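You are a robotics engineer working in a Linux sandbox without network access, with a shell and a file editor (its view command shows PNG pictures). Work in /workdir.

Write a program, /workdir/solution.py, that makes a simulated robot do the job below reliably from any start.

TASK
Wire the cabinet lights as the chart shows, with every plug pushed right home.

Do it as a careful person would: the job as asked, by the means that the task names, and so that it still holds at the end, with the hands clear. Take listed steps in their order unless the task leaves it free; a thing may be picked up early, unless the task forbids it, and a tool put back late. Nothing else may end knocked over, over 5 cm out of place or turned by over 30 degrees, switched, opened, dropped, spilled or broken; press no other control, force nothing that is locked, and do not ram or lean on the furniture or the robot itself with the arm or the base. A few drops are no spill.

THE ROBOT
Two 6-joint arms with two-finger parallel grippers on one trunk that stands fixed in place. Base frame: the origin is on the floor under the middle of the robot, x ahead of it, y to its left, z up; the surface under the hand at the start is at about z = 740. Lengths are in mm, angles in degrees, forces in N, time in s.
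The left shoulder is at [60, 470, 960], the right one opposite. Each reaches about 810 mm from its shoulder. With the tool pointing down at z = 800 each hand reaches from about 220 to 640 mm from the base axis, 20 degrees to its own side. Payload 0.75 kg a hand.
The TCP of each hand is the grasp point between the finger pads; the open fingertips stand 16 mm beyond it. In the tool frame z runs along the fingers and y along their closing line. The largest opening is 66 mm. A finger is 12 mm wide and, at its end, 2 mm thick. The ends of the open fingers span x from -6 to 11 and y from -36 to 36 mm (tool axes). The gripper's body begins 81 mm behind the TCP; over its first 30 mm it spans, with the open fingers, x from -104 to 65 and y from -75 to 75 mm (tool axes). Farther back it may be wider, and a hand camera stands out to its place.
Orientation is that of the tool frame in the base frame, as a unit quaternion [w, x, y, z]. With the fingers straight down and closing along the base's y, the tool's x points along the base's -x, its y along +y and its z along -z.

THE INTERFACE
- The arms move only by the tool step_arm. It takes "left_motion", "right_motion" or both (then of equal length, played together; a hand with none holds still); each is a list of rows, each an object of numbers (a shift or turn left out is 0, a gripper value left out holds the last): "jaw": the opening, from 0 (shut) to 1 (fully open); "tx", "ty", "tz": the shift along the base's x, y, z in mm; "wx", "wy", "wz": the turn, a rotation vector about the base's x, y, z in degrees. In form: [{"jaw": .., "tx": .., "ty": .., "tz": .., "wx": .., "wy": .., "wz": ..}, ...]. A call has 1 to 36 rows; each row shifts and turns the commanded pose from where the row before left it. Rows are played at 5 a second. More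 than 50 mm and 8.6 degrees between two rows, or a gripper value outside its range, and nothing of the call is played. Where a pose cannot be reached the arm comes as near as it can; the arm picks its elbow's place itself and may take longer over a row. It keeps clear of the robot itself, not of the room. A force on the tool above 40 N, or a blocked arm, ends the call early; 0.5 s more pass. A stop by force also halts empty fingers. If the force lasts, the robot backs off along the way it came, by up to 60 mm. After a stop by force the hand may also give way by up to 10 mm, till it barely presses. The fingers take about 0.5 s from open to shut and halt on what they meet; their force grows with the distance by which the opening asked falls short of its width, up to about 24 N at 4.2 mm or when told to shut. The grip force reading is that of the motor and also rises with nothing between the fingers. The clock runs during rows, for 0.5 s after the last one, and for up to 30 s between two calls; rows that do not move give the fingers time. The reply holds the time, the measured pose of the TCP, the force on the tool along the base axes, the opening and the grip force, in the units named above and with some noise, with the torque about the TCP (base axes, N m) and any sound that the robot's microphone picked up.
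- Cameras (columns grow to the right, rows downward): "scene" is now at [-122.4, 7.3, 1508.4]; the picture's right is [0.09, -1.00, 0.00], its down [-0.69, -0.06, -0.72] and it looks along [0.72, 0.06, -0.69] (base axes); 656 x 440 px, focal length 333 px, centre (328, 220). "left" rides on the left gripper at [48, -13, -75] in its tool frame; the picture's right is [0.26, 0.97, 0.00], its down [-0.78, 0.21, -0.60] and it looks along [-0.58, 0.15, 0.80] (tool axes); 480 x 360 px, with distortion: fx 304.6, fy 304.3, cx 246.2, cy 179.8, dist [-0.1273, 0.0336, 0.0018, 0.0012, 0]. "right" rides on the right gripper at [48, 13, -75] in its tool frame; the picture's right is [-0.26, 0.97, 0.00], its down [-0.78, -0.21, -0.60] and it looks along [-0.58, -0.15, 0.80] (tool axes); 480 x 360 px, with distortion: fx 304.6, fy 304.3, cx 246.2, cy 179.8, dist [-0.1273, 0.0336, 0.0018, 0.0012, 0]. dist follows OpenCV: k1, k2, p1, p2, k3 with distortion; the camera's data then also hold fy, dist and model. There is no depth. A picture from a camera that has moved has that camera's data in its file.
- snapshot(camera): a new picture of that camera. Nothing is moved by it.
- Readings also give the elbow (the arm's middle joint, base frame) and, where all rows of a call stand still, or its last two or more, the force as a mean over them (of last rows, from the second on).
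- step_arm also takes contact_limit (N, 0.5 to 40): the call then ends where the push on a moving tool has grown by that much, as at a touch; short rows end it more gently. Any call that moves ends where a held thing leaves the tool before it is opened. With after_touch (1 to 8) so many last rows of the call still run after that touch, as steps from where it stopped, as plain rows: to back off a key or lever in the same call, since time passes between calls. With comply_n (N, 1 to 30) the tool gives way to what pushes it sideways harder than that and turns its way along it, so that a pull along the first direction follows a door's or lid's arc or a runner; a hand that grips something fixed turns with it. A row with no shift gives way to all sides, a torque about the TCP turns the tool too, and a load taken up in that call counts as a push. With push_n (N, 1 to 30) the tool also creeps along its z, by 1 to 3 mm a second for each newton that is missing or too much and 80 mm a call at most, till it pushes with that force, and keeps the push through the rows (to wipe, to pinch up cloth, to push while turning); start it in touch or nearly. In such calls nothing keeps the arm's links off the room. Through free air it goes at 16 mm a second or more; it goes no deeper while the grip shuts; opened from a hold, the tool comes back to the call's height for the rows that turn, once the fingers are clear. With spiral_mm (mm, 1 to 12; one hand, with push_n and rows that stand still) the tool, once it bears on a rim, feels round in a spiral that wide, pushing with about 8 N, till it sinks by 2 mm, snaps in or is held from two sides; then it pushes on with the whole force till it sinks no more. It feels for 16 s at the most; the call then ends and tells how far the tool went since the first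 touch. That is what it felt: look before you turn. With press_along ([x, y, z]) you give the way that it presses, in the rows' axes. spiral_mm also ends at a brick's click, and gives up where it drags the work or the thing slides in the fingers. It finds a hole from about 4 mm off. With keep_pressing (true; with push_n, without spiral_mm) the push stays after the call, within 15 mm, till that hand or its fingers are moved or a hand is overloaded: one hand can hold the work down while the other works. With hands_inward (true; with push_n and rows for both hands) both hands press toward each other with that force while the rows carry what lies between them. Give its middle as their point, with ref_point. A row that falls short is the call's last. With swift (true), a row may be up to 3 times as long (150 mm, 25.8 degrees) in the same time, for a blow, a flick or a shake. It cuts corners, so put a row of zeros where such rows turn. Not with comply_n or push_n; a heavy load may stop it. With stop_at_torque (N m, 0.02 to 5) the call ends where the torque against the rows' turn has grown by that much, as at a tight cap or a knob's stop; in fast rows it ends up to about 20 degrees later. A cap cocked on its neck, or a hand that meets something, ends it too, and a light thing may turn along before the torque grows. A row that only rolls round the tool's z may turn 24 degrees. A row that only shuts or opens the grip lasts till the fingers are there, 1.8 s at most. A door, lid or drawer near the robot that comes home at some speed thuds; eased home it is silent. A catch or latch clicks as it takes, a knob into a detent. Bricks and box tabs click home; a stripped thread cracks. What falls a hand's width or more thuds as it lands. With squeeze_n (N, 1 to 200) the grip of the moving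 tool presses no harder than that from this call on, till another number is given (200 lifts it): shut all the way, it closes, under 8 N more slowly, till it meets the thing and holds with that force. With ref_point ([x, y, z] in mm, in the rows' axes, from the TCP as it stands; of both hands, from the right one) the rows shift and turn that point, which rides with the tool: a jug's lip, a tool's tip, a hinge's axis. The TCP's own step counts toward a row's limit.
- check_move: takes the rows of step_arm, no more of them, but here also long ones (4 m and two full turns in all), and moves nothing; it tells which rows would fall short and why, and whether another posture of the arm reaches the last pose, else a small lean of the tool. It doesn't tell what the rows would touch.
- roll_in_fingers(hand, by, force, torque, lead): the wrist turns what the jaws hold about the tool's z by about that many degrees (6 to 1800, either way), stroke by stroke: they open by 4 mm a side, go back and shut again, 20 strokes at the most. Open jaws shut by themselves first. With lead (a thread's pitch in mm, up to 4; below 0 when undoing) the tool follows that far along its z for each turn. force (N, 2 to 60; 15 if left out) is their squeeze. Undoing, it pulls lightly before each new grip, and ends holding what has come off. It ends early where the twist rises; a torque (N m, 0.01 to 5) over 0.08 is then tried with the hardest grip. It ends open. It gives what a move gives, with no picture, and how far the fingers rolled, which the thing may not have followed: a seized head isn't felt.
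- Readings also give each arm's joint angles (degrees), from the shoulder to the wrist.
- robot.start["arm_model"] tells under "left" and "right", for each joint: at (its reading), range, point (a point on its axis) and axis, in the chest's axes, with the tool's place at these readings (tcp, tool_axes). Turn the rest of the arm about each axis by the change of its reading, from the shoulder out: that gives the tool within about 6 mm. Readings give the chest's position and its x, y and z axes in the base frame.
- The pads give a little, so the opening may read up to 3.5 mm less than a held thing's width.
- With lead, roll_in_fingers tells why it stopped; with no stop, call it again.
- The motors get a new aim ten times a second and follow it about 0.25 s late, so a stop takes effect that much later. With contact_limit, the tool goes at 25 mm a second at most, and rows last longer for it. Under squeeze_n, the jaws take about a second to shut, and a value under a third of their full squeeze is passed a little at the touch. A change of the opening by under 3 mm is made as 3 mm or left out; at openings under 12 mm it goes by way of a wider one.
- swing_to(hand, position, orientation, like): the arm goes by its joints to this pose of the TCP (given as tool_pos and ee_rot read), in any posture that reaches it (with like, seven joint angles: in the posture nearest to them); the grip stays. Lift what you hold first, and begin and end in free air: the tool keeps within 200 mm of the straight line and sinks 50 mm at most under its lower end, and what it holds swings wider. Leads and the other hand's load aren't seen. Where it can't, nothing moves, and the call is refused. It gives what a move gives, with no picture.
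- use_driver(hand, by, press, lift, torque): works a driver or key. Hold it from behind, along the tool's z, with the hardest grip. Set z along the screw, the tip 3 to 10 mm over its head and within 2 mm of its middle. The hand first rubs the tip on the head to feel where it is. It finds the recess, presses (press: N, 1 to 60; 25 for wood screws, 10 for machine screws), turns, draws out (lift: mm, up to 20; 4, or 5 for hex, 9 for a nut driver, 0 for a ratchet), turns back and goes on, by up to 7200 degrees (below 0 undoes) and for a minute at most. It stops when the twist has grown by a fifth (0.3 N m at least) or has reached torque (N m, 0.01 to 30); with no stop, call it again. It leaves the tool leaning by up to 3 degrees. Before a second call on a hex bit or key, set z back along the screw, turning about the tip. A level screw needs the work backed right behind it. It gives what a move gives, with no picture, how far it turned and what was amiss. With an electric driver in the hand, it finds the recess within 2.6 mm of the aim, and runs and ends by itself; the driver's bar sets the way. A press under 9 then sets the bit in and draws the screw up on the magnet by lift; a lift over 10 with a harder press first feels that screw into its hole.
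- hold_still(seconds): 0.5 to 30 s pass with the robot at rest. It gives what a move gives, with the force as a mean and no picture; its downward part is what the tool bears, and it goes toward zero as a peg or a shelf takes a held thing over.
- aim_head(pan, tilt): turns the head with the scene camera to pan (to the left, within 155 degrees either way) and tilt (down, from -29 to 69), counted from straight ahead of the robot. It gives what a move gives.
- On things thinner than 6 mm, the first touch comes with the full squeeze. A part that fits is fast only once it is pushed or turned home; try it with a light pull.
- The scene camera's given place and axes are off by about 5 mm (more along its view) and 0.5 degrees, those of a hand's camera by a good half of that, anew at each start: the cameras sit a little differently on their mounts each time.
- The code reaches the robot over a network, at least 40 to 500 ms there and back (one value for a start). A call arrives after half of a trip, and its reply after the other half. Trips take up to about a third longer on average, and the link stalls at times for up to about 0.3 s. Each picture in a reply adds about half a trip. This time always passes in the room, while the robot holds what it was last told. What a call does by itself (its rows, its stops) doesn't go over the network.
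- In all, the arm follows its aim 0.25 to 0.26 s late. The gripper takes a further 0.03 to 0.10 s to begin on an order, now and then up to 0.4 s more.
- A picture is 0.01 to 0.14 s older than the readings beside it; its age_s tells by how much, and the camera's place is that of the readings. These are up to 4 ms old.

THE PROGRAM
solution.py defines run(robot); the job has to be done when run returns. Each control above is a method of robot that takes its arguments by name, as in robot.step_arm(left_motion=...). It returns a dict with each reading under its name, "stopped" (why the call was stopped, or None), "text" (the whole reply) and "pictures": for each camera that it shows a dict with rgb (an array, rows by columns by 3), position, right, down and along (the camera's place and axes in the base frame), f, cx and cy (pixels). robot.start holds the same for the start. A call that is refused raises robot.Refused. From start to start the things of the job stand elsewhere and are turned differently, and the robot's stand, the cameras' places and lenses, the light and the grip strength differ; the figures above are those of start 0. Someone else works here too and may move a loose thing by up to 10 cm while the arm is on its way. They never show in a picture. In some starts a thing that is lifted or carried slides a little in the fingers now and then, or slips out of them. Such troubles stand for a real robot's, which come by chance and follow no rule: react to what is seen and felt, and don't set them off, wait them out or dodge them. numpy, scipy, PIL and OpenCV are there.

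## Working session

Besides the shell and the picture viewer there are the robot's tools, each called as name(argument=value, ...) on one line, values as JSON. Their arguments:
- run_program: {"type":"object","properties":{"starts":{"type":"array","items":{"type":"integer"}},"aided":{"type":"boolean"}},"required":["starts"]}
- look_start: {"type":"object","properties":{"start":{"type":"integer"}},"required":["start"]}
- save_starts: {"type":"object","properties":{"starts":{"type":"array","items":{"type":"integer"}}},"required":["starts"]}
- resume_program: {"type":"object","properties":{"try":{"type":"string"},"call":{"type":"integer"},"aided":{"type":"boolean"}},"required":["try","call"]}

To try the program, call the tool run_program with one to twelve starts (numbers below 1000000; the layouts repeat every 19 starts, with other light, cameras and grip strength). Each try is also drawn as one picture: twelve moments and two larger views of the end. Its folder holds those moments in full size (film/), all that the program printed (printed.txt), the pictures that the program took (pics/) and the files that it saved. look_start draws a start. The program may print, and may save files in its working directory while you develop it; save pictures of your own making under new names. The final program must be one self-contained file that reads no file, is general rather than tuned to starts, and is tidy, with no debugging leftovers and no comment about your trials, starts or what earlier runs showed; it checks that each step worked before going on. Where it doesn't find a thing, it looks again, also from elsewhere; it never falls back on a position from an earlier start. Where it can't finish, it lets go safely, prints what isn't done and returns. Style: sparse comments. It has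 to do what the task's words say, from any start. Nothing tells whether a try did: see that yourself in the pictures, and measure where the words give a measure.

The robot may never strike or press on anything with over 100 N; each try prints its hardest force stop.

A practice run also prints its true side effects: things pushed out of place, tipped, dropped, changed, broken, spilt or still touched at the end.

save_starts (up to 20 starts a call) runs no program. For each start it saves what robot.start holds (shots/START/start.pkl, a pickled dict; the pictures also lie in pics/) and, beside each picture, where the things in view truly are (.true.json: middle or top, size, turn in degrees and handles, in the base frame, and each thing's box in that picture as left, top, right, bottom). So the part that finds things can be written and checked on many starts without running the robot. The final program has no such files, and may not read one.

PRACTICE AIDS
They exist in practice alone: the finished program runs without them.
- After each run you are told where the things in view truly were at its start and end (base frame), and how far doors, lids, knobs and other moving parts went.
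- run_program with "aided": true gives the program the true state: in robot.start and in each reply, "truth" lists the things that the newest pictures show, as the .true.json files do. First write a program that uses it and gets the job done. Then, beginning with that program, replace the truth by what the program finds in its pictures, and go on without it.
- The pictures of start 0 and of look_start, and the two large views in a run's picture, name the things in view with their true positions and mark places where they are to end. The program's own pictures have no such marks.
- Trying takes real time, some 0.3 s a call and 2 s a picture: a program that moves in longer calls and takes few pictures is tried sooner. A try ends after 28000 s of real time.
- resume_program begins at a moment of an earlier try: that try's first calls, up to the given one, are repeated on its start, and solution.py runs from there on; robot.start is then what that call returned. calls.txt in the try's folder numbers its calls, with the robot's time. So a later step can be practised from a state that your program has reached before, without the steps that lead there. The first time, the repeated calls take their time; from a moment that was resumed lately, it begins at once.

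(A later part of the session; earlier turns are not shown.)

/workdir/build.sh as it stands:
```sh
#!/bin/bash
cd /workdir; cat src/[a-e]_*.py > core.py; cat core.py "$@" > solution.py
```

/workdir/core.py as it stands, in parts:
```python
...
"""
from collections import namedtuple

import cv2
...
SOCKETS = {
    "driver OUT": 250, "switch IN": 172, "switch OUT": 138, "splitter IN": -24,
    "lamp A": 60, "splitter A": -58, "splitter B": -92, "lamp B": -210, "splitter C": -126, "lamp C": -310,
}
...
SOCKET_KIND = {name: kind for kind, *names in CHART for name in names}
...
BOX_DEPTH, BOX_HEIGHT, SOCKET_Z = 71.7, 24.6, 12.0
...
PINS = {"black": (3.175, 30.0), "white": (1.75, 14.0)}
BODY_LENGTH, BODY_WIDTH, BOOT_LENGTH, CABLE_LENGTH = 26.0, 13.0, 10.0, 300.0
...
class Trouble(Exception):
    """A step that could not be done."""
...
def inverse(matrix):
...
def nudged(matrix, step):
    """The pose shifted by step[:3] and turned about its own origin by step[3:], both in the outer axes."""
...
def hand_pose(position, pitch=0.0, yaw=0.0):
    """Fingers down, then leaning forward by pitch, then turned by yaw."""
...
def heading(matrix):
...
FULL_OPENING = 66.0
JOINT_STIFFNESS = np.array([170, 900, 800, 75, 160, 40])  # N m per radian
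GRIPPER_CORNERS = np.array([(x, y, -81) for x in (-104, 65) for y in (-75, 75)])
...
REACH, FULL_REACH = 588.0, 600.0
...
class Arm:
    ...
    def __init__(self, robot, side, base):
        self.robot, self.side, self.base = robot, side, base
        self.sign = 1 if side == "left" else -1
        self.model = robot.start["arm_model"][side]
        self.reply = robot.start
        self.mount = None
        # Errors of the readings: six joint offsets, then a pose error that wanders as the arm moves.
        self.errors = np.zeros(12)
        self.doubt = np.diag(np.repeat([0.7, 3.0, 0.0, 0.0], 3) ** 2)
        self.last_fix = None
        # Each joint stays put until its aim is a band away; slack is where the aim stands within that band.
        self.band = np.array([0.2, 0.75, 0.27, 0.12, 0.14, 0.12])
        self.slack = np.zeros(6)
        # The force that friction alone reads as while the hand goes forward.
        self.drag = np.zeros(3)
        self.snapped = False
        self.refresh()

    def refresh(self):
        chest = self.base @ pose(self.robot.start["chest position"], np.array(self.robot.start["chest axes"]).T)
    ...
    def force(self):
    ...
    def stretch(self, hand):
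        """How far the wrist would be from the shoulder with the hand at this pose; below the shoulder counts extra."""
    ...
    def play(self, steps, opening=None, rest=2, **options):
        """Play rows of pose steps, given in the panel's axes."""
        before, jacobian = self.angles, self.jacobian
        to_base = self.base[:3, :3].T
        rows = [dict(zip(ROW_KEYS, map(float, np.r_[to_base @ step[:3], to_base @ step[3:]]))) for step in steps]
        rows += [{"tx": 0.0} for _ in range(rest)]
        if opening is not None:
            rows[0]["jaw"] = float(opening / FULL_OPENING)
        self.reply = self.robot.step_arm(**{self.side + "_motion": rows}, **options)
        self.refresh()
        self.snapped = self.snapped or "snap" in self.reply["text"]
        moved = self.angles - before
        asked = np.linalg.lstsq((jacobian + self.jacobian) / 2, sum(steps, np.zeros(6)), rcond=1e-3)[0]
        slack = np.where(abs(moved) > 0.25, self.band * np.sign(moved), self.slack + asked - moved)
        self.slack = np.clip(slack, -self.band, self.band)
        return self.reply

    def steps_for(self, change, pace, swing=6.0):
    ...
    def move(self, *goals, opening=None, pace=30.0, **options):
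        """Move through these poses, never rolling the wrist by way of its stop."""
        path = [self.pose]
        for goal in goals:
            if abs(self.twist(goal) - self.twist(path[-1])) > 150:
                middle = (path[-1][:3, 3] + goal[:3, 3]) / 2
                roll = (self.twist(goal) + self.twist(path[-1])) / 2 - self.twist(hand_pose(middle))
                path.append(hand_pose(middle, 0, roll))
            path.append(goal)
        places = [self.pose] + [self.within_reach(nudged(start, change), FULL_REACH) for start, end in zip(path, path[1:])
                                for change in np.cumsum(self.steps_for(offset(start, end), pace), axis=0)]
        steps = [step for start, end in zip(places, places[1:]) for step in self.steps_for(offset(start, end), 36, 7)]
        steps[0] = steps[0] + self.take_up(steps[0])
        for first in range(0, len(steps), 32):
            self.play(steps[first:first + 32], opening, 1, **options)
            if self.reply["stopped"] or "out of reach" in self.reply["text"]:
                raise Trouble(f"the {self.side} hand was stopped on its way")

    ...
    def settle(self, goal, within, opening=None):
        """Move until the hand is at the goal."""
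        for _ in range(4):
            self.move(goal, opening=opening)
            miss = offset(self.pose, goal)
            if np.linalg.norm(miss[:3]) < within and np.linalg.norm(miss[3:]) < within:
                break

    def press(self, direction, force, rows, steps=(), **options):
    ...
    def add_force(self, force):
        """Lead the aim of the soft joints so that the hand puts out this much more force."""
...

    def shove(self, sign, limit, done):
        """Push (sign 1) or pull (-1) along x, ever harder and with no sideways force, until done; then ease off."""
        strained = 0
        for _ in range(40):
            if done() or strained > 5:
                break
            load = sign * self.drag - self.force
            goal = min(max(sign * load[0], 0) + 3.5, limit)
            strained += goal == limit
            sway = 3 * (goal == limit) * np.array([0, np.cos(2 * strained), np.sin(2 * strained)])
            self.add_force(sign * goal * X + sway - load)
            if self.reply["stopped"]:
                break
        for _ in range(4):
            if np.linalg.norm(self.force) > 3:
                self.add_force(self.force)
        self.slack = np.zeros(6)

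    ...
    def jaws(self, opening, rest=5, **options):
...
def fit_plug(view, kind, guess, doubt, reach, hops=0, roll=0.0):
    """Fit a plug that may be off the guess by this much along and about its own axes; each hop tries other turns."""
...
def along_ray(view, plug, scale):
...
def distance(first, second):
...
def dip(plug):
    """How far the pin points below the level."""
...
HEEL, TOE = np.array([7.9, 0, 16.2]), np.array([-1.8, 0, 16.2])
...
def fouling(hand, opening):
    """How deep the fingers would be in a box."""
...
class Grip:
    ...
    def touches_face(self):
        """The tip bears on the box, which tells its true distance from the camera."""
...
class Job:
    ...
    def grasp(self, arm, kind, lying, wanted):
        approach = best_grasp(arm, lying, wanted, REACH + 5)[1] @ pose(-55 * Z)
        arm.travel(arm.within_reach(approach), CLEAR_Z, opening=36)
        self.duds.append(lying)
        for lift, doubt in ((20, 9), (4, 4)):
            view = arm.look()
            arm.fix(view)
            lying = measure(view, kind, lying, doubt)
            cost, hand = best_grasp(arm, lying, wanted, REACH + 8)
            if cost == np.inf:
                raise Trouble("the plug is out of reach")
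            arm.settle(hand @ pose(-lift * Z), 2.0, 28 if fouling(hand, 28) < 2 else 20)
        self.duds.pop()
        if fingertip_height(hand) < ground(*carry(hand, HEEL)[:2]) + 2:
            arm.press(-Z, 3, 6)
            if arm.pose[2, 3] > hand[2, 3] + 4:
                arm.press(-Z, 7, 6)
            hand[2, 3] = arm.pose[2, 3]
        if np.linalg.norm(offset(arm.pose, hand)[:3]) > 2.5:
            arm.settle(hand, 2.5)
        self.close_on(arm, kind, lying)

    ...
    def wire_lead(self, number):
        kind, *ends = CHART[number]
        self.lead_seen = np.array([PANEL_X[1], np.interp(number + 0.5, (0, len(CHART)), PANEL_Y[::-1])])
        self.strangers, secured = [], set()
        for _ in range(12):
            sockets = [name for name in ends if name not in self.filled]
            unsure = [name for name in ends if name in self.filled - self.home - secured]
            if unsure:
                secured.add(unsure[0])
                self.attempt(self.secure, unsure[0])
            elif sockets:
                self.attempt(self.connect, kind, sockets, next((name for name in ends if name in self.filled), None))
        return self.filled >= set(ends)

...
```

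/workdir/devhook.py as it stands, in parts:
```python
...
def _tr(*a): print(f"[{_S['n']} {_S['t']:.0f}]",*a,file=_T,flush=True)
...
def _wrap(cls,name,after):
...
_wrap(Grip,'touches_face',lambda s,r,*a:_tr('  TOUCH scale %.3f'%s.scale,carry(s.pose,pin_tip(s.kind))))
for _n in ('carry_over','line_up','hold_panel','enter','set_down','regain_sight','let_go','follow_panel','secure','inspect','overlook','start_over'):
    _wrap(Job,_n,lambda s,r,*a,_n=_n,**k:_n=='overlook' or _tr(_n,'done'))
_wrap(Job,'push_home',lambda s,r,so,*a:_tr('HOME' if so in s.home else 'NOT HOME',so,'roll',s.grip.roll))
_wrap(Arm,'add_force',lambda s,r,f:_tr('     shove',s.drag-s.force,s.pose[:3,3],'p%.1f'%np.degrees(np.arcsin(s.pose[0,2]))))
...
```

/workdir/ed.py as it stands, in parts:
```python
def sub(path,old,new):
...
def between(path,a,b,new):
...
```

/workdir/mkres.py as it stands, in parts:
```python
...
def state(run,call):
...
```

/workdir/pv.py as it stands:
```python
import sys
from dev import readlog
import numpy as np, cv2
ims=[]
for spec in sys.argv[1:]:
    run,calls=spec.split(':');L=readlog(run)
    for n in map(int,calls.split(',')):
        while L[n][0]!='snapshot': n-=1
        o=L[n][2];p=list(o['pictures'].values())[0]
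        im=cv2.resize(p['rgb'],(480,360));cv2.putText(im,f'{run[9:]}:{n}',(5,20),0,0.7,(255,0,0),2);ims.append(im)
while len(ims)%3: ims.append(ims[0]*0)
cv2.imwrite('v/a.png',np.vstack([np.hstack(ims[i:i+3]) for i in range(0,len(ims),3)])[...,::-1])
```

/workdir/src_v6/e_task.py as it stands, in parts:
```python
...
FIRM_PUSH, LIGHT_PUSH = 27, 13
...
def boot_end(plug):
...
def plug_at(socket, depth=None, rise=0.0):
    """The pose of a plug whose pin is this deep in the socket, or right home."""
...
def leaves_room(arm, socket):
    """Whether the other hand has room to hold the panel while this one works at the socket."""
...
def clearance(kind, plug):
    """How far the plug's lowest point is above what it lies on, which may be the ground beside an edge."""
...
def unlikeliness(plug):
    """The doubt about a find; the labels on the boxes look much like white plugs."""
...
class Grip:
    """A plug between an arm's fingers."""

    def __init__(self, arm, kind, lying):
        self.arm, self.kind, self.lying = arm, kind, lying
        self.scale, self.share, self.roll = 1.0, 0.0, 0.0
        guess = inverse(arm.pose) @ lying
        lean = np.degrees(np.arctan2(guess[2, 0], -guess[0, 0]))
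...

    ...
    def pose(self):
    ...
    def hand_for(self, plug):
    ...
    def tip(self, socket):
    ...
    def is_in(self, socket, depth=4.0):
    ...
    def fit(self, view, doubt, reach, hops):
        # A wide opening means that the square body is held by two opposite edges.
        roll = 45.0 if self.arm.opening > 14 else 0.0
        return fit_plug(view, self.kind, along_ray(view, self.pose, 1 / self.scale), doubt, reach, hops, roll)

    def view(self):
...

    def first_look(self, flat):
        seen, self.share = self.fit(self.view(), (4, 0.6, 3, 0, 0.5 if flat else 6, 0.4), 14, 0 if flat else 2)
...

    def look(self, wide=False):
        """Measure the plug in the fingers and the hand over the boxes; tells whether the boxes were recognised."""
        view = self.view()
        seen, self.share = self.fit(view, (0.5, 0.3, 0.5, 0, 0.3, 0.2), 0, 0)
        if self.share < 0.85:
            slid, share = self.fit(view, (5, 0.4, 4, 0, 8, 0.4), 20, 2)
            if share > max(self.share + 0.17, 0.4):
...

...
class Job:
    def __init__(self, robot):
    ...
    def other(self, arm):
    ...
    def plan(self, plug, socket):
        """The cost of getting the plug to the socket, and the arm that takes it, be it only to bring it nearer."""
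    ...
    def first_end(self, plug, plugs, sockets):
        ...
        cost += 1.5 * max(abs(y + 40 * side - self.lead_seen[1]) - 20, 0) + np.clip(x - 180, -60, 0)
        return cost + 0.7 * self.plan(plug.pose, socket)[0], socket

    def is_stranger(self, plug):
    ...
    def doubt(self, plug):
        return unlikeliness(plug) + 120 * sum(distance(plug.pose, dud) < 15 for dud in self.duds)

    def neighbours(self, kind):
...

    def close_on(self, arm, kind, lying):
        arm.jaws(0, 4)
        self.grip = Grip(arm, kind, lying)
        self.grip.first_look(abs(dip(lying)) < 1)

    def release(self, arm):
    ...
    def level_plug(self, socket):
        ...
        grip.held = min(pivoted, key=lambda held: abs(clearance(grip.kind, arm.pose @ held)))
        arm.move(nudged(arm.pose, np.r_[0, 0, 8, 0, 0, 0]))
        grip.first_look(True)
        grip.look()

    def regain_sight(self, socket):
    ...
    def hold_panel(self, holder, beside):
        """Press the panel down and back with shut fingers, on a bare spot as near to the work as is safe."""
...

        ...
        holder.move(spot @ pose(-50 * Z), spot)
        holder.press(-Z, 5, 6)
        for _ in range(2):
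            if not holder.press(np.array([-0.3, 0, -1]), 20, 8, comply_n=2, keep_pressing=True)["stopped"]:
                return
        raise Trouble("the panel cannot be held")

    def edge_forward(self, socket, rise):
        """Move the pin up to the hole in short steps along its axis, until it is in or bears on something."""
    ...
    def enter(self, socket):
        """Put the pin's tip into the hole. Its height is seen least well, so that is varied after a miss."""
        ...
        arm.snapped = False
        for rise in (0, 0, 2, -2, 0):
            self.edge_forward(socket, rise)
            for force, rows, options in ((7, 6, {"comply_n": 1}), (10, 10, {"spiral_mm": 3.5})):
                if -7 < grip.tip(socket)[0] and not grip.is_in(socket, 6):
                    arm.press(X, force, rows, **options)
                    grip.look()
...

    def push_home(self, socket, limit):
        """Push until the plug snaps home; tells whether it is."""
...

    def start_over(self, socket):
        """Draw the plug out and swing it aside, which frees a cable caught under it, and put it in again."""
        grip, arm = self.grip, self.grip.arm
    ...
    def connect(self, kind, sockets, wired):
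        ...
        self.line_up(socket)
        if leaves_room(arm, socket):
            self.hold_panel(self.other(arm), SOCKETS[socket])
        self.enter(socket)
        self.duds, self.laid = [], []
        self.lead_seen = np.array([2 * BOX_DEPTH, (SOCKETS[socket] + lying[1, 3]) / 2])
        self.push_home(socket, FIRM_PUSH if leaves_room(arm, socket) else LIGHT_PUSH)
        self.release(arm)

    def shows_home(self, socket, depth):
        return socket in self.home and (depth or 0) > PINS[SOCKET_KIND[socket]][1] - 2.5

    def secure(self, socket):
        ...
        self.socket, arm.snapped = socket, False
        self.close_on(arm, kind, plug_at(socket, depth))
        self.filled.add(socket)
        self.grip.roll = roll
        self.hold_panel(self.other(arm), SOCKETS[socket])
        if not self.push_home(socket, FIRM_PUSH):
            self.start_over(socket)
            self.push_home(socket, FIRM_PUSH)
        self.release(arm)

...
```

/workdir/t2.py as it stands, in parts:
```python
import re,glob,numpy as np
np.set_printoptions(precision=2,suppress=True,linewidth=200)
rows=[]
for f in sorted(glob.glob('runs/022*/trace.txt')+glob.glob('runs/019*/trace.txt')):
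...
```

```bash
cd /workdir && python pv.py 022_start117:461,465,467,487,489,491
```

```text
(no output)
```

View /workdir/v/a.png

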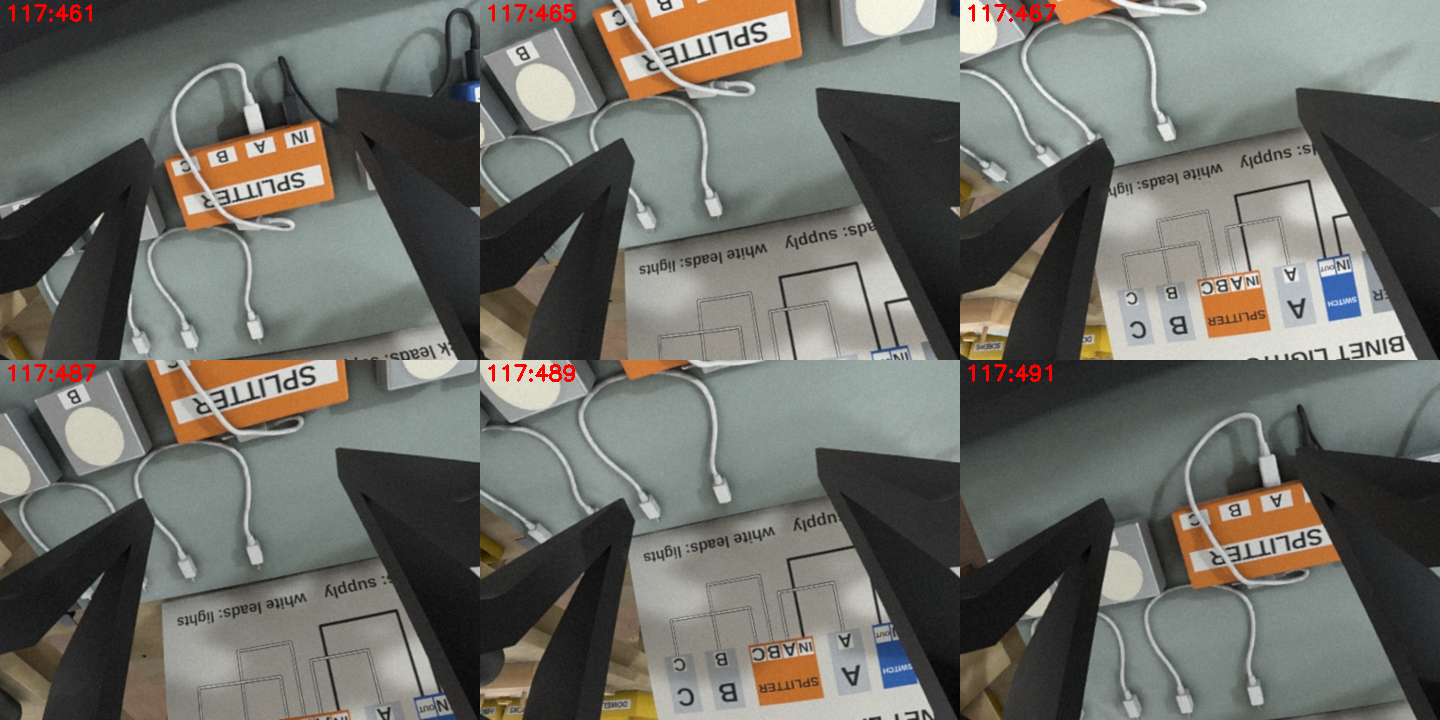

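```bash
cd /workdir && cat ed.py && cat > e1.py <<'E'
from ed import *
# ---- arm
sub(G,"from collections import namedtuple\n","import re\nfrom collections import namedtuple\n")
sub(A,"""        self.snapped = False
        self.refresh()

    def refresh""","""        self.snapped = self.popped = self.overloaded = False
        self.refresh()

    def refresh""")
sub(A,"""        self.snapped = self.snapped or "snap" in self.reply["text"]
""","""        self.snapped |= "snap" in self.reply["text"]
        self.popped |= "pop" in self.reply["text"]
        self.overloaded |= "passed its limit" in self.reply["text"]
""")
sub(A,"""            if self.reply["stopped"] or "out of reach" in self.reply["text"]:
""","""            shortfalls = re.findall(r"short by ([\\d.]+) mm", self.reply["text"])
            if self.reply["stopped"] or any(float(way) > 8 for way in shortfalls):
""")
between(A,"    def shove(self","        for _ in range(4):\n            if np.linalg.norm(self.force) > 3",'''    def shove(self, sign, limit, done):
        """Push (sign 1) or pull (-1) along x, ever harder, until done; at the limit, sway up and down. Then ease off."""
        sways = [0, 7, 7, -7, -7, 7, 0]
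        for _ in range(40):
            if done() or not sways:
                break
            push = min(max(self.drag[0] - sign * self.force[0], 0) + 3.5, limit)
            wanted = sign * (self.drag - push * X) - Z * (sways.pop(0) if push == limit else 0)
            self.add_force(self.force - wanted * min(1, SAFE_FORCE / np.linalg.norm(wanted)))
            if self.reply["stopped"]:
                break
''')
sub(A,"JOINT_STIFFNESS = ","SAFE_FORCE = 33.0  # N, short of the stop on force\nJOINT_STIFFNESS = ")
# ---- grip
sub(T,"""        return fit_plug(view, self.kind, along_ray(view, self.pose, 1 / self.scale), doubt, reach, hops, roll)
""","""        centred = self.arm.pose @ pose(self.held[:3, 3] * [1, 0, 1], self.held[:3, :3])
        return fit_plug(view, self.kind, along_ray(view, centred, 1 / self.scale), doubt, reach, hops, roll)
""")
between(T,"    def first_look","    def look(self, wide",'''    def first_look(self, tilt):
        """Find the plug in the fingers, doubting its pitch by so many degrees, and by more if nothing fits."""
        view = self.view()
        for doubt in (tilt, 8):
            seen, self.share = self.fit(view, (4, 0.2, 3, 0, doubt, 0.4), 14, 2 * (doubt > 3))
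            if self.share > 0.3:
                self.held = inverse(self.arm.pose) @ seen
                return

''')
sub(T,"(0.5, 0.3, 0.5, 0, 0.3, 0.2)","(0.5, 0.2, 0.5, 0, 0.3, 0.2)")
sub(T,"(5, 0.4, 4, 0, 8, 0.4)","(5, 0.2, 4, 0, 8, 0.4)")
sub(T,"self.grip.first_look(abs(dip(lying)) < 1)","self.grip.first_look(0.5 if abs(dip(lying)) < 1 else 6)")
sub(T,"""        arm.move(nudged(arm.pose, np.r_[0, 0, 8, 0, 0, 0]))
        grip.first_look(True)
        grip.look()
""","""        grip.held = inverse(arm.pose) @ pose(max(-clearance(grip.kind, grip.pose), 0) * Z) @ grip.pose
        arm.move(nudged(arm.pose, np.r_[0, 0, 8, 0, 0, 0]))
        grip.first_look(2)
""")
E
python e1.py; grep -n "def line_up" -A14 src/e_task.py
```

```text
def sub(path,old,new):
    s=open(path).read();assert s.count(old)==1,(s.count(old),old[:70]);open(path,'w').write(s.replace(old,new))
def between(path,a,b,new):
    s=open(path).read();i=s.index(a);j=s.index(b,i);open(path,'w').write(s[:i]+new+s[j:])
G,V,A,F,T=['/workdir/src/'+n+'.py' for n in('a_geometry','b_vision','c_arm','d_find','e_task')];D='/workdir/devhook.py'
468:    def line_up(self, socket):
469-        """Bring the held plug level before its socket."""
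470-        grip, share = self.grip, self.grip.share
471-        for attempt in range(4):
472-            if not grip.suits(socket) and attempt < 2:
473-                self.level_plug(socket)
474-            if grip.is_deep and grip.aim_at(socket):
475-                grip.arm.settle(grip.hand_for(plug_at(socket, -12)), 2.5)
476-                grip.look()
477-                if abs(dip(grip.pose)) < 5 and max(share, grip.share) > 0.3:
478-                    return
479-        raise Trouble("the plug lies askew in the fingers")
480-
481-    def level_plug(self, socket):
482-        """Press the plug onto the panel with a light grip, so that it pivots between the fingers until it lies flat."""
```

```bash
cd /workdir && cat > e2.py <<'E'
from ed import *
between(A,"    def shove(self","        for _ in range(4):\n            if np.linalg.norm(self.force) > 3",'''    def shove(self, sign, limit, done):
        """Push (sign 1) or pull (-1) along x, ever harder, until done; at the limit, sway up and down. Then ease off."""
        sways = [0, 7, 7, -7, -7, 7, 0]
        limit = min(limit, np.sqrt(SAFE_FORCE ** 2 - self.drag[1] ** 2 - (abs(self.drag[2]) + 7) ** 2) + self.drag[0])
        for _ in range(40):
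            if done() or not sways:
                break
            load = sign * self.drag - self.force
            push = min(max(sign * load[0], 0) + 3.5, limit)
            self.add_force(sign * push * X + (sways.pop(0) if push == limit else 0) * Z - load)
            if self.reply["stopped"]:
                break
''')
sub(A,"SAFE_FORCE = 33.0","SAFE_FORCE = 35.0")
sub(T,"""        holder.press(-Z, 5, 6)
        for _ in range(2):
""","""        holder.press(-Z, 5, 6)
        self.bear_down(holder)

    def bear_down(self, holder):
        self.other(holder).overloaded = False
        for _ in range(2):
""")
sub(T,"for rise in (0, 0, 2, -2, 0):","for rise in (0, 0, 2, -2, 0, 0):")
sub(T,"""                if -7 < grip.tip(socket)[0] and not grip.is_in(socket, 6):
""","""                if grip.is_in(socket, -7) and not grip.is_in(socket, 6):
""")
between(T,"    def push_home","    def start_over",'''    def push_once(self, socket, limit):
        grip, arm, length = self.grip, self.grip.arm, PINS[self.grip.kind][1]
        arm.shove(1, limit, lambda: arm.snapped or grip.tip(socket)[0] > length + 9)
        grip.look()
        if not grip.is_in(socket):
            self.filled.remove(socket)
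        elif arm.snapped and grip.tip(socket)[0] > length - 5:
            self.home.add(socket)

    def push_home(self, socket):
        """With the panel held, push until the plug snaps home; tells whether it has. A fresh grip unjams it."""
        arm, kind = self.grip.arm, self.grip.kind
        for attempt in range(3):
            # An overload ends the other hand's pressure, and the arm backs off by itself.
            if arm.overloaded:
                self.bear_down(self.other(arm))
            if socket not in self.filled:
                arm.settle(self.grip.hand_for(plug_at(socket, -12)), 2.5)
                self.enter(socket)
            elif attempt:
                roll, depth = self.grip.roll, self.grip.tip(socket)[0]
                arm.jaws(20, 3)
                self.close_on(arm, kind, plug_at(socket, min(depth, PINS[kind][1])), roll)
            self.push_once(socket, FIRM_PUSH)
            if socket in self.home or attempt and socket in self.filled:
                return socket in self.home
        raise Trouble("the plug does not stay in its socket")

''')
sub(T,'''        """Draw the plug out and swing it aside, which frees a cable caught under it, and put it in again."""''','''        """Draw the plug out and swing it aside, which frees a cable caught under it."""''')
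sub(T,"""            grip.look()
            arm.settle(grip.hand_for(plug_at(socket, -12)), 2.5)
            self.enter(socket)

    def connect""","""            grip.look()

    def connect""")
sub(T,"""        self.push_home(socket, FIRM_PUSH if leaves_room(arm, socket) else LIGHT_PUSH)
        self.release(arm)
""","""        if leaves_room(arm, socket):
            self.push_home(socket)
        else:
            self.push_once(socket, LIGHT_PUSH)
        self.release(arm)
""")
sub(T,"""        self.close_on(arm, kind, plug_at(socket, depth))
        self.filled.add(socket)
        self.grip.roll = roll
        self.hold_panel(self.other(arm), SOCKETS[socket])
        if not self.push_home(socket, FIRM_PUSH):
            self.start_over(socket)
            self.push_home(socket, FIRM_PUSH)
""","""        self.close_on(arm, kind, plug_at(socket, depth), roll)
        self.filled.add(socket)
        self.hold_panel(self.other(arm), SOCKETS[socket])
        if not self.push_home(socket):
            self.start_over(socket)
            self.push_home(socket)
""")
sub(T,"""    def close_on(self, arm, kind, lying):
        arm.jaws(0, 4)
        self.grip = Grip(arm, kind, lying)
""","""    def close_on(self, arm, kind, lying, roll=0.0):
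        arm.jaws(0, 4)
        self.grip = Grip(arm, kind, lying, roll)
""")
sub(T,"""    def __init__(self, arm, kind, lying):
        self.arm, self.kind, self.lying = arm, kind, lying
        self.scale, self.share, self.roll = 1.0, 0.0, 0.0
""","""    def __init__(self, arm, kind, lying, roll):
        self.arm, self.kind, self.lying, self.roll = arm, kind, lying, roll
        self.scale, self.share = 1.0, 0.0
""")
sub(T,"""        return socket in self.home and (depth or 0) > PINS[SOCKET_KIND[socket]][1] - 2.5
""","""        """A plug that has snapped home leaves with a pop; as long as none was heard, a rough look will do."""
        margin = 2.5 if any(arm.popped for arm in self.arms) else 5
        return socket in self.home and (depth or 0) > PINS[SOCKET_KIND[socket]][1] - margin
""")
sub(T,"""        return unlikeliness(plug) + 120 * sum(distance(plug.pose, dud) < 15 for dud in self.duds)
""","""        boots = [pose(boot_end(plug_at(socket))) for socket in self.filled]
        return unlikeliness(plug) + 120 * sum(distance(plug.pose, place) < 18 for place in self.duds + boots)
""")
sub(T,"""        return cost + 0.7 * self.plan(plug.pose, socket)[0], socket
""","""        return cost + 0.5 * max(abs(heading(plug.pose)) - 45, 0) + 0.7 * self.plan(plug.pose, socket)[0], socket
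""")
sub(D,"_wrap(Job,'push_home',","_wrap(Job,'push_once',")
sub(D,"'start_over')","'start_over','bear_down')")
E
python e2.py; ./build.sh devhook.py; python -c "import solution"; cat ev.py; sed -n '/    def let_go/,/    def attempt/p' src/e_task.py
```

```text
import re,sys
for run in sys.argv[1:]:
    print('\n==',run,end='')
    last=None
    for l in open(f'runs/{run}/trace.txt'):
        n=l.split()[0][1:]
        m=re.search(r"FIND \('(\w)\w+', \[(.*?)\], (.*?)\) \[(.*?)\] h(\S+) d(\S+) (.*)",l)
        if m:
            x,y,z=map(float,m[4].split());so=m[7].replace('splitter ','s').replace('lamp ','l').replace('switch ','w').replace('driver ','d')
            print(('\n' if so!=last else ' ;')+f" {n}:{'1' if m[3]=='None' else '2'}({x:.0f},{y:.0f} h{m[5]}{' d'+m[6] if abs(int(m[6]))>3 else ''})>{so}",end='');last=so
        m=re.search(r"grasp (\w)\w+ (\S+) \S+ (p\S+)",l)
        if m: print(f' {m[1]}{m[3]}'+(m[2] if m[2][0]=='r' and abs(int(m[2][1:]))>4 else ''),end='')
        m=re.search(r'LEVEL \S+ (p\S+)',l)
        if m: print(' L'+m[1],end='')
        if 'start_over done' in l: print(' OVER',end='')
        if 'set_down done' in l: print(' down',end='')
        m=re.search(r'\] (\w+) TROUBLE (.*)',l)
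        if m and m[1] not in('connect',): print(f' !{n}:{m[1]}:{m[2][4:24]}',end='')
        if re.search(r'\] HOME',l): print(' HOME'+(l.split()[-1] if 'roll' in l and float(l.split()[-1]) else ''),end='')
        if 'NOT HOME' in l: print(f' {n}:nothome',end='')
        if 'passed its limit' in l: print(' F',end='')
        if 'inspect done' in l: print(f' {n}:INSP',end='')
print()
    def let_go(self):
        """Take the hands off the work; a plug that is not in a socket is laid down first."""
        grip = self.grip
        for arm in self.arms:
            if arm.pose[2, 3] < CLEAR_Z and not (grip and arm is grip.arm):
                self.release(arm) if arm.opening > 3 else self.park(arm)
        if grip:
            self.grip, self.lead_seen = grip, grip.pose[:2, 3]
            if grip.holds and self.socket not in self.filled:
                if -6 < grip.tip(self.socket)[0] < 20 and grip.pose[2, 3] < BOX_HEIGHT:
                    self.back_out(self.socket)
                self.set_down(self.socket)
            else:
                self.release(grip.arm)

    def attempt(self, step, *arguments):  File "/workdir/e2.py", line 103
    ""","""        """A plug that has snapped home leaves with a pop; as long as none was heard, a rough look will do."""
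        ^^^^^^^^^^^^^^^
SyntaxError: invalid syntax. Perhaps you forgot a comma?
```

```bash
cd /workdir && python - <<'E'
s=open('e2.py').read()
s=s.replace('''""","""        """A plug that has snapped home leaves with a pop; as long as none was heard, a rough look will do."""
''','''""","""        # A plug that has snapped home leaves with a pop; as long as none was heard, a rough look will do.
''')
i=s.index("    def push_once");j=s.index("''')",i)
s=s[:i]+'''    def push_home(self, socket):
        """With the panel held, push until the plug snaps home; tells whether it has. A fresh grip unjams it."""
        arm, kind = self.grip.arm, self.grip.kind
        for attempt in range(3):
            # An overload ends the other hand's pressure, and the arm backs off by itself.
            if arm.overloaded:
                self.bear_down(self.other(arm))
            if socket not in self.filled:
                arm.settle(self.grip.hand_for(plug_at(socket, -12)), 2.5)
                self.enter(socket)
            elif attempt:
                depth = min(self.grip.tip(socket)[0], PINS[kind][1])
                arm.jaws(20, 3)
                self.close_on(arm, kind, plug_at(socket, depth), self.grip.roll)
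            arm.shove(1, lambda: arm.snapped or self.grip.tip(socket)[0] > PINS[kind][1] + 9)
            self.grip.look()
            if arm.snapped and self.grip.tip(socket)[0] > 4:
                self.home.add(socket)
                return True
            if not self.grip.is_in(socket):
                self.filled.remove(socket)
            elif attempt:
                return False
        raise Trouble("the plug does not stay in its socket")

'''+s[j:]
s=s.replace('''            self.push_home(socket)
        else:
            self.push_once(socket, LIGHT_PUSH)
''','''            self.push_home(socket)
''')
s=s.replace('''sub(D,"_wrap(Job,'push_home',","_wrap(Job,'push_once',")
''','')
s+='''
sub(T,"""# The hardest push in N, with the panel held and without.
FIRM_PUSH, LIGHT_PUSH = 27, 13
""","")
sub(T,"arm.shove(-1, FIRM_PUSH, ","arm.shove(-1, ")
sub(A,"def shove(self, sign, limit, done)","def shove(self, sign, done)")
sub(A,"limit = min(limit, np.sqrt","limit = min(FIRM_PUSH, np.sqrt")
sub(A,"SAFE_FORCE = 35.0  # N, short of the stop on force","# In N: the hardest push on a plug, and the greatest reading that stays clear of the stop on force.\\nFIRM_PUSH, SAFE_FORCE = 27.0, 35.0")
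sub(A,"""        self.snapped |= "snap" in self.reply["text"]
        self.popped |= "pop" in self.reply["text"]
        self.overloaded |= "passed its limit" in self.reply["text"]
""","""        text = self.reply["text"]
        self.snapped = (self.snapped or "snap" in text) and "pop" not in text
        self.popped |= "pop" in text
        self.overloaded |= "passed its limit" in text
""")
sub(D,"_wrap(Arm,'glide',","_wrap(Arm,'shove',lambda s,r,*a:s.snapped or _tr('NOSNAP',a[0]))\\n_wrap(Arm,'glide',")
sub('/workdir/ev.py',"        if 'passed its limit'","        if 'NOSNAP 1' in l: print(f' {n}:jam',end='')\\n        if 'passed its limit'")
'''
open('e2.py','w').write(s)
E
python e2.py; ./build.sh devhook.py; python -c "import solution"; sed -n '/    def edge_forward/,/    def inspect/p' src/e_task.py
```

```text
    def edge_forward(self, socket, rise):
        """Move the pin up to the hole in short steps along its axis, until it is in or bears on something."""
        grip, ahead = self.grip, 0.0
        for step in range(16):
            grip.look()
            tip = grip.tip(socket)
            ahead = max(0.0, ahead + depth - tip[0]) if step else 0.0
            if tip[0] > 4 or ahead > 4 or np.linalg.norm(grip.arm.force) > 25:
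                return
            lined_up = np.hypot(tip[1], tip[2] - rise) < 0.7 + 0.07 * step
            depth = max(tip[0] + 2.5, -5)
            if not lined_up and tip[0] < -0.5:
                depth = min(depth, -2.5)
            grip.arm.move(grip.hand_for(plug_at(socket, depth, rise)))

    def enter(self, socket):
        """Put the pin's tip into the hole. Its height is seen least well, so that is varied after a miss."""
        grip, arm = self.grip, self.grip.arm
        arm.glide(5)
        arm.snapped = False
        for rise in (0, 0, 2, -2, 0, 0):
            self.edge_forward(socket, rise)
            for force, rows, options in ((7, 6, {"comply_n": 1}), (10, 10, {"spiral_mm": 3.5})):
                if grip.is_in(socket, -7) and not grip.is_in(socket, 6):
                    arm.press(X, force, rows, **options)
                    grip.look()
            if grip.is_in(socket):
                return self.filled.add(socket)
            if -7 < grip.tip(socket)[0] < 5:
                grip.touches_face()
            self.back_out(socket)
            arm.settle(grip.hand_for(plug_at(socket, -7)), 2.5)
        raise Trouble("the pin does not find the hole")

    def back_out(self, socket):
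        arm = self.grip.arm
        arm.settle(nudged(arm.pose, np.r_[-6 - max(self.grip.tip(socket)[0], 0), 0, 0, 0, 0, 0]), 2.5)

    def push_home(self, socket):
        """With the panel held, push until the plug snaps home; tells whether it has. A fresh grip unjams it."""
        arm, kind = self.grip.arm, self.grip.kind
        for attempt in range(3):
            # An overload ends the other hand's pressure, and the arm backs off by itself.
            if arm.overloaded:
                self.bear_down(self.other(arm))
            if socket not in self.filled:
                arm.settle(self.grip.hand_for(plug_at(socket, -12)), 2.5)
                self.enter(socket)
            elif attempt:
                depth = min(self.grip.tip(socket)[0], PINS[kind][1])
                arm.jaws(20, 3)
                self.close_on(arm, kind, plug_at(socket, depth), self.grip.roll)
            arm.shove(1, lambda: arm.snapped or self.grip.tip(socket)[0] > PINS[kind][1] + 9)
            self.grip.look()
            if arm.snapped and self.grip.tip(socket)[0] > 4:
                self.home.add(socket)
                return True
            if not self.grip.is_in(socket):
                self.filled.remove(socket)
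            elif attempt:
                return False
        raise Trouble("the plug does not stay in its socket")

    def start_over(self, socket):
        """Draw the plug out and swing it aside, which frees a cable caught under it."""
        grip, arm = self.grip, self.grip.arm
        arm.shove(-1, lambda: grip.tip(socket)[0] < -3)
        grip.look()
        if grip.tip(socket)[0] < 0:
            self.filled.remove(socket)
            aside = pose(np.copysign(35, SOCKETS[PARTNER[socket]] - SOCKETS[socket]) * Y)
            raised = plug_at(socket, -25, 17)
            arm.move(*map(grip.hand_for, (plug_at(socket, -12), raised, aside @ raised, plug_at(socket, -12, 17))), pace=10)
            grip.look()

    def connect(self, kind, sockets, wired):
        """Put a plug into one of these sockets; wired is the socket that holds the lead's other end, if any."""
        lying, self.socket = self.find(kind, sockets, wired)
        self.lead_seen, socket = lying[:2, 3], self.socket
        arm = self.plan(lying, socket)[1]
        if distance(arm.pose, lying) > distance(self.other(arm).pose, lying):
            self.overlook(arm, 20, lying[1, 3])
        cost, pitch, _ = socket_lean(arm, socket)
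        self.grasp(arm, kind, lying, pitch)
        for name in SOCKETS:
            if self.grip.is_in(name) and SOCKET_KIND[name] == kind:
                self.filled.add(name)
                return self.release(arm)
        if cost == np.inf or not self.grip.is_deep or self.grip.pitch > 48:
            return self.set_down(socket)
        self.carry_over(socket)
        self.line_up(socket)
        if leaves_room(arm, socket):
            self.hold_panel(self.other(arm), SOCKETS[socket])
        self.enter(socket)
        self.duds, self.laid = [], []
        self.lead_seen = np.array([2 * BOX_DEPTH, (SOCKETS[socket] + lying[1, 3]) / 2])
        if leaves_room(arm, socket):
            self.push_home(socket)
        self.release(arm)

    def shows_home(self, socket, depth):
        # A plug that has snapped home leaves with a pop; as long as none was heard, a rough look will do.
        margin = 2.5 if any(arm.popped for arm in self.arms) else 5
        return socket in self.home and (depth or 0) > PINS[SOCKET_KIND[socket]][1] - margin

    def secure(self, socket):
        """Look at a plug from close by; unless it has snapped home and still is, grip it afresh and push again."""
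        kind, arm = SOCKET_KIND[socket], min(self.arms, key=lambda arm: socket_lean(arm, socket))
        _, pitch, roll = socket_lean(arm, socket)
        self.overlook(arm, -30, SOCKETS[socket])
        for lift in (50, 25):
            arm.settle(grasp_pose(plug_at(socket), pitch, roll, lift), 3.0, 36)
            view = arm.look()
            arm.fix(view)
            depth = depth_in(view, socket, socket in self.home)
            if depth is not None:
                break
        if self.shows_home(socket, depth):
            return
        self.home.discard(socket)
        self.filled.remove(socket)
        self.lead_seen = plug_at(socket, -10)[:2, 3]
        if depth is None:
            return
        for lift in (20, 0):
            arm.settle(grasp_pose(plug_at(socket, depth - 4), pitch, roll, lift), 1.5, 24)
        arm.glide(4)
        self.socket, arm.snapped = socket, False
        self.close_on(arm, kind, plug_at(socket, depth), roll)
        self.filled.add(socket)
        self.hold_panel(self.other(arm), SOCKETS[socket])
        if not self.push_home(socket):
            self.start_over(socket)
            self.push_home(socket)
        self.release(arm)

    def inspect(self):
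```

```bash
cd /workdir && cat > e3.py <<'E'
from ed import *
sub(T,"""            if -7 < grip.tip(socket)[0] < 5:
                grip.touches_face()""","""            if grip.is_in(socket, -7):
                grip.touches_face()""")
sub(T,"self.strangers, secured = [], set()","self.strangers, secured = [], []")
sub(T,"unsure = [name for name in ends if name in self.filled - self.home - secured]","unsure = [name for name in ends if name in self.filled - self.home and secured.count(name) < 2]")
sub(T,"secured.add(unsure[0])","secured.append(unsure[0])")
sub(T,"for _ in range(12):\n            sockets","for _ in range(16):\n            sockets")
sub(T,"""        self.duds.append(lying)
        for lift, doubt""","""        tried = any(distance(lying, dud) < 15 for dud in self.duds)
        self.duds.append(lying)
        for lift, doubt""")
sub(T,"""            if cost == np.inf:
                raise Trouble("the plug is out of reach")
""","""            if tried or fouling(hand, 20) > 5:
                self.rake(arm, lying)
            if cost == np.inf:
                raise Trouble("the plug is out of reach")
""")
sub(T,"""    def close_on(self""",'''    def rake(self, arm, plug):
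        """If the plug lies cramped or far off, put shut fingertips on its back and draw it into the open."""
        x, y, z = plug[:3, 3]
        way = (-35 if x < 10 else 125) - x
        if abs(way) < 12 or z > BOX_HEIGHT:
            return
        hands = [hand_pose((x + np.copysign(2, way), y, z + BODY_WIDTH / 2), pitch) @ pose(-(HEEL + TOE) / 2)
                 for pitch in ((-20, 0) if x < 10 else (0, 20, 40))]
        hand = min(hands, key=lambda hand: max(arm.stretch(hand), REACH - 8))
        arm.jaws(0, 4)
        for height in (35, 6):
            arm.settle(pose(height * Z) @ hand, 2.0)
        arm.press(-Z, 3, 6)
        arm.press(-Z, 4, 2, arm.steps_for(np.r_[way, 0, 0, 0, 0, 0], 3)[:32])
        arm.move(pose(50 * Z) @ arm.pose)
        self.duds.pop()
        raise Trouble("the plug had to be drawn into the open")

    def close_on(self''')
sub(D,"'start_over','bear_down')","'start_over','bear_down','rake')")
E
python e3.py; ./build.sh devhook.py; python -c "import solution"; cat mkres.py b1.py
```

```text
# mkres.py body.py RUN:CALL ... : solution.py that restores the job's state at those calls and runs body(job)
import sys,os,pickle,base64,zlib,numpy as np
from dev import readlog
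class Stop(BaseException): pass
def state(run,call):
    path=f'states/{run}_{call}.pkl'
    if os.path.exists(path): return pickle.load(open(path,'rb'))
    L=readlog(run);src=open(f'runs/{run}/solution.py').read().split('import pickle,sys,time')[0]
    G={};exec(src,G);G['print']=lambda *a:None
    class R:
        class Refused(Exception): pass
        start=L[0][2];i=0
        def __getattr__(s,name):
            def f(**k):
                s.i+=1
                if s.i>call:
                    fr=sys._getframe(1);S['stack']=[]
                    while fr:
                        if 'self' in fr.f_locals and type(fr.f_locals['self']).__name__=='Job':
                            S['stack'].append((fr.f_code.co_name,{a:b for a,b in fr.f_locals.items() if isinstance(b,(str,int,float,list,tuple,np.ndarray,type(None))) and a not in('plugs','options','spots','arguments')}))
                        fr=fr.f_back
                    raise Stop
                assert L[s.i][0]==name,(s.i,name)
                return L[s.i][2]
            return f
    S={};job=G['Job'](R())
    try: job.wire()
    except Stop: pass
    slim=lambda o:{a:b for a,b in o.items() if a not in('pictures','truth')}
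    S.update(time=[o[2]['time_s'] for o in L[:call+1] if 'time_s' in o[2]][-1],start=slim(L[0][2]),n=call,
      arms=[{a:(slim(b) if a=='reply' else b) for a,b in vars(arm).items() if a!='robot'} for arm in job.arms],
      job={a:b for a,b in vars(job).items() if a not in('robot','arms','grip')},
      grip=job.grip and {a:(job.arms.index(b) if a=='arm' else b) for a,b in vars(job.grip).items()},
      org=[t['centre'] for o in L[:call+1] for t in o[2].get('truth') or [] if t['name']=='light panel'][-1:])
    os.makedirs('states',exist_ok=True);pickle.dump(S,open(path,'wb'));return S
if __name__=='__main__':
    A=[]
    for spec in sys.argv[2:]:
        run,c=spec.split(':');S=state(run,int(c));A.append(S);print(spec,S['time'],[a for a,b in S['stack']],S['job']['socket'])
    blob=base64.b64encode(zlib.compress(pickle.dumps(A))).decode()
    open('solution.py','w').write(open('core.py').read()+open('devhook.py').read()+f'''
import base64,zlib
def _run(robot):
    S=min(pickle.loads(zlib.decompress(base64.b64decode({blob!r}))),key=lambda S:abs(S['time']-robot.start['time_s']))
    robot.start={{**robot.start,**S['start']}};_S['n']=S['n']
    if S['org']: _org([dict(name='light panel',centre=S['org'][0])])
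    job=Job.__new__(Job);job.robot=robot;vars(job).update(S['job']);job.arms=[]
    for d in S['arms']:
        arm=Arm(robot,d['side'],d['base']);vars(arm).update(d);job.arms.append(arm)
    job.grip=None
    if S['grip']:
        d=dict(S['grip']);d['arm']=job.arms[d['arm']];job.grip=Grip(d['arm'],d['kind'],d['lying']);vars(job.grip).update(d)
    body(job,dict(S['stack']))
'''+open(sys.argv[1]).read())
def body(job,stack):
    grip=job.grip;arm=grip.arm;socket=job.socket;pitch=socket_pitch(arm,socket)[1]
    flat = plug_at(socket, -16, BODY_WIDTH / 2 - SOCKET_Z)
    drop = np.sin(np.radians(grip.pitch - pitch)) * (pin_tip(grip.kind)[0] + 8)
    arm.move(nudged(grasp_pose(flat, pitch), np.r_[0, 0, drop, 0, 0, 0]), pace=15)
    def show(tag):
        grip.first_look(False);grip.look()
        print(tag,arm.pose[:3,3],arm.force,arm.opening,arm.reply[arm.side+'_grasp_force'],'p%.0f'%grip.pitch,'%.2f'%grip.share,grip.held[:3,3],_true(grip.kind,grip.pose))
    show('above')
    arm.press(-Z,4,6);show('touch')
    arm.press(-Z,5,10,squeeze_n=5);show('light')
    arm.press(-Z,7,6);show('more')
    arm.jaws(0,4,squeeze_n=200);show('shut')
    arm.move(nudged(arm.pose, np.r_[0, 0, 8, 0, 0, 0]));show('up')
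```

```bash
cd /workdir && rm -rf src_v7 && cp -r src src_v7 && (OMP_NUM_THREADS=1 nohup python -c "
from mkres import state
state('022_start115',403);state('022_start117',470);print('ok')" > st.log 2>&1 &)
```

```text
(no output)
```

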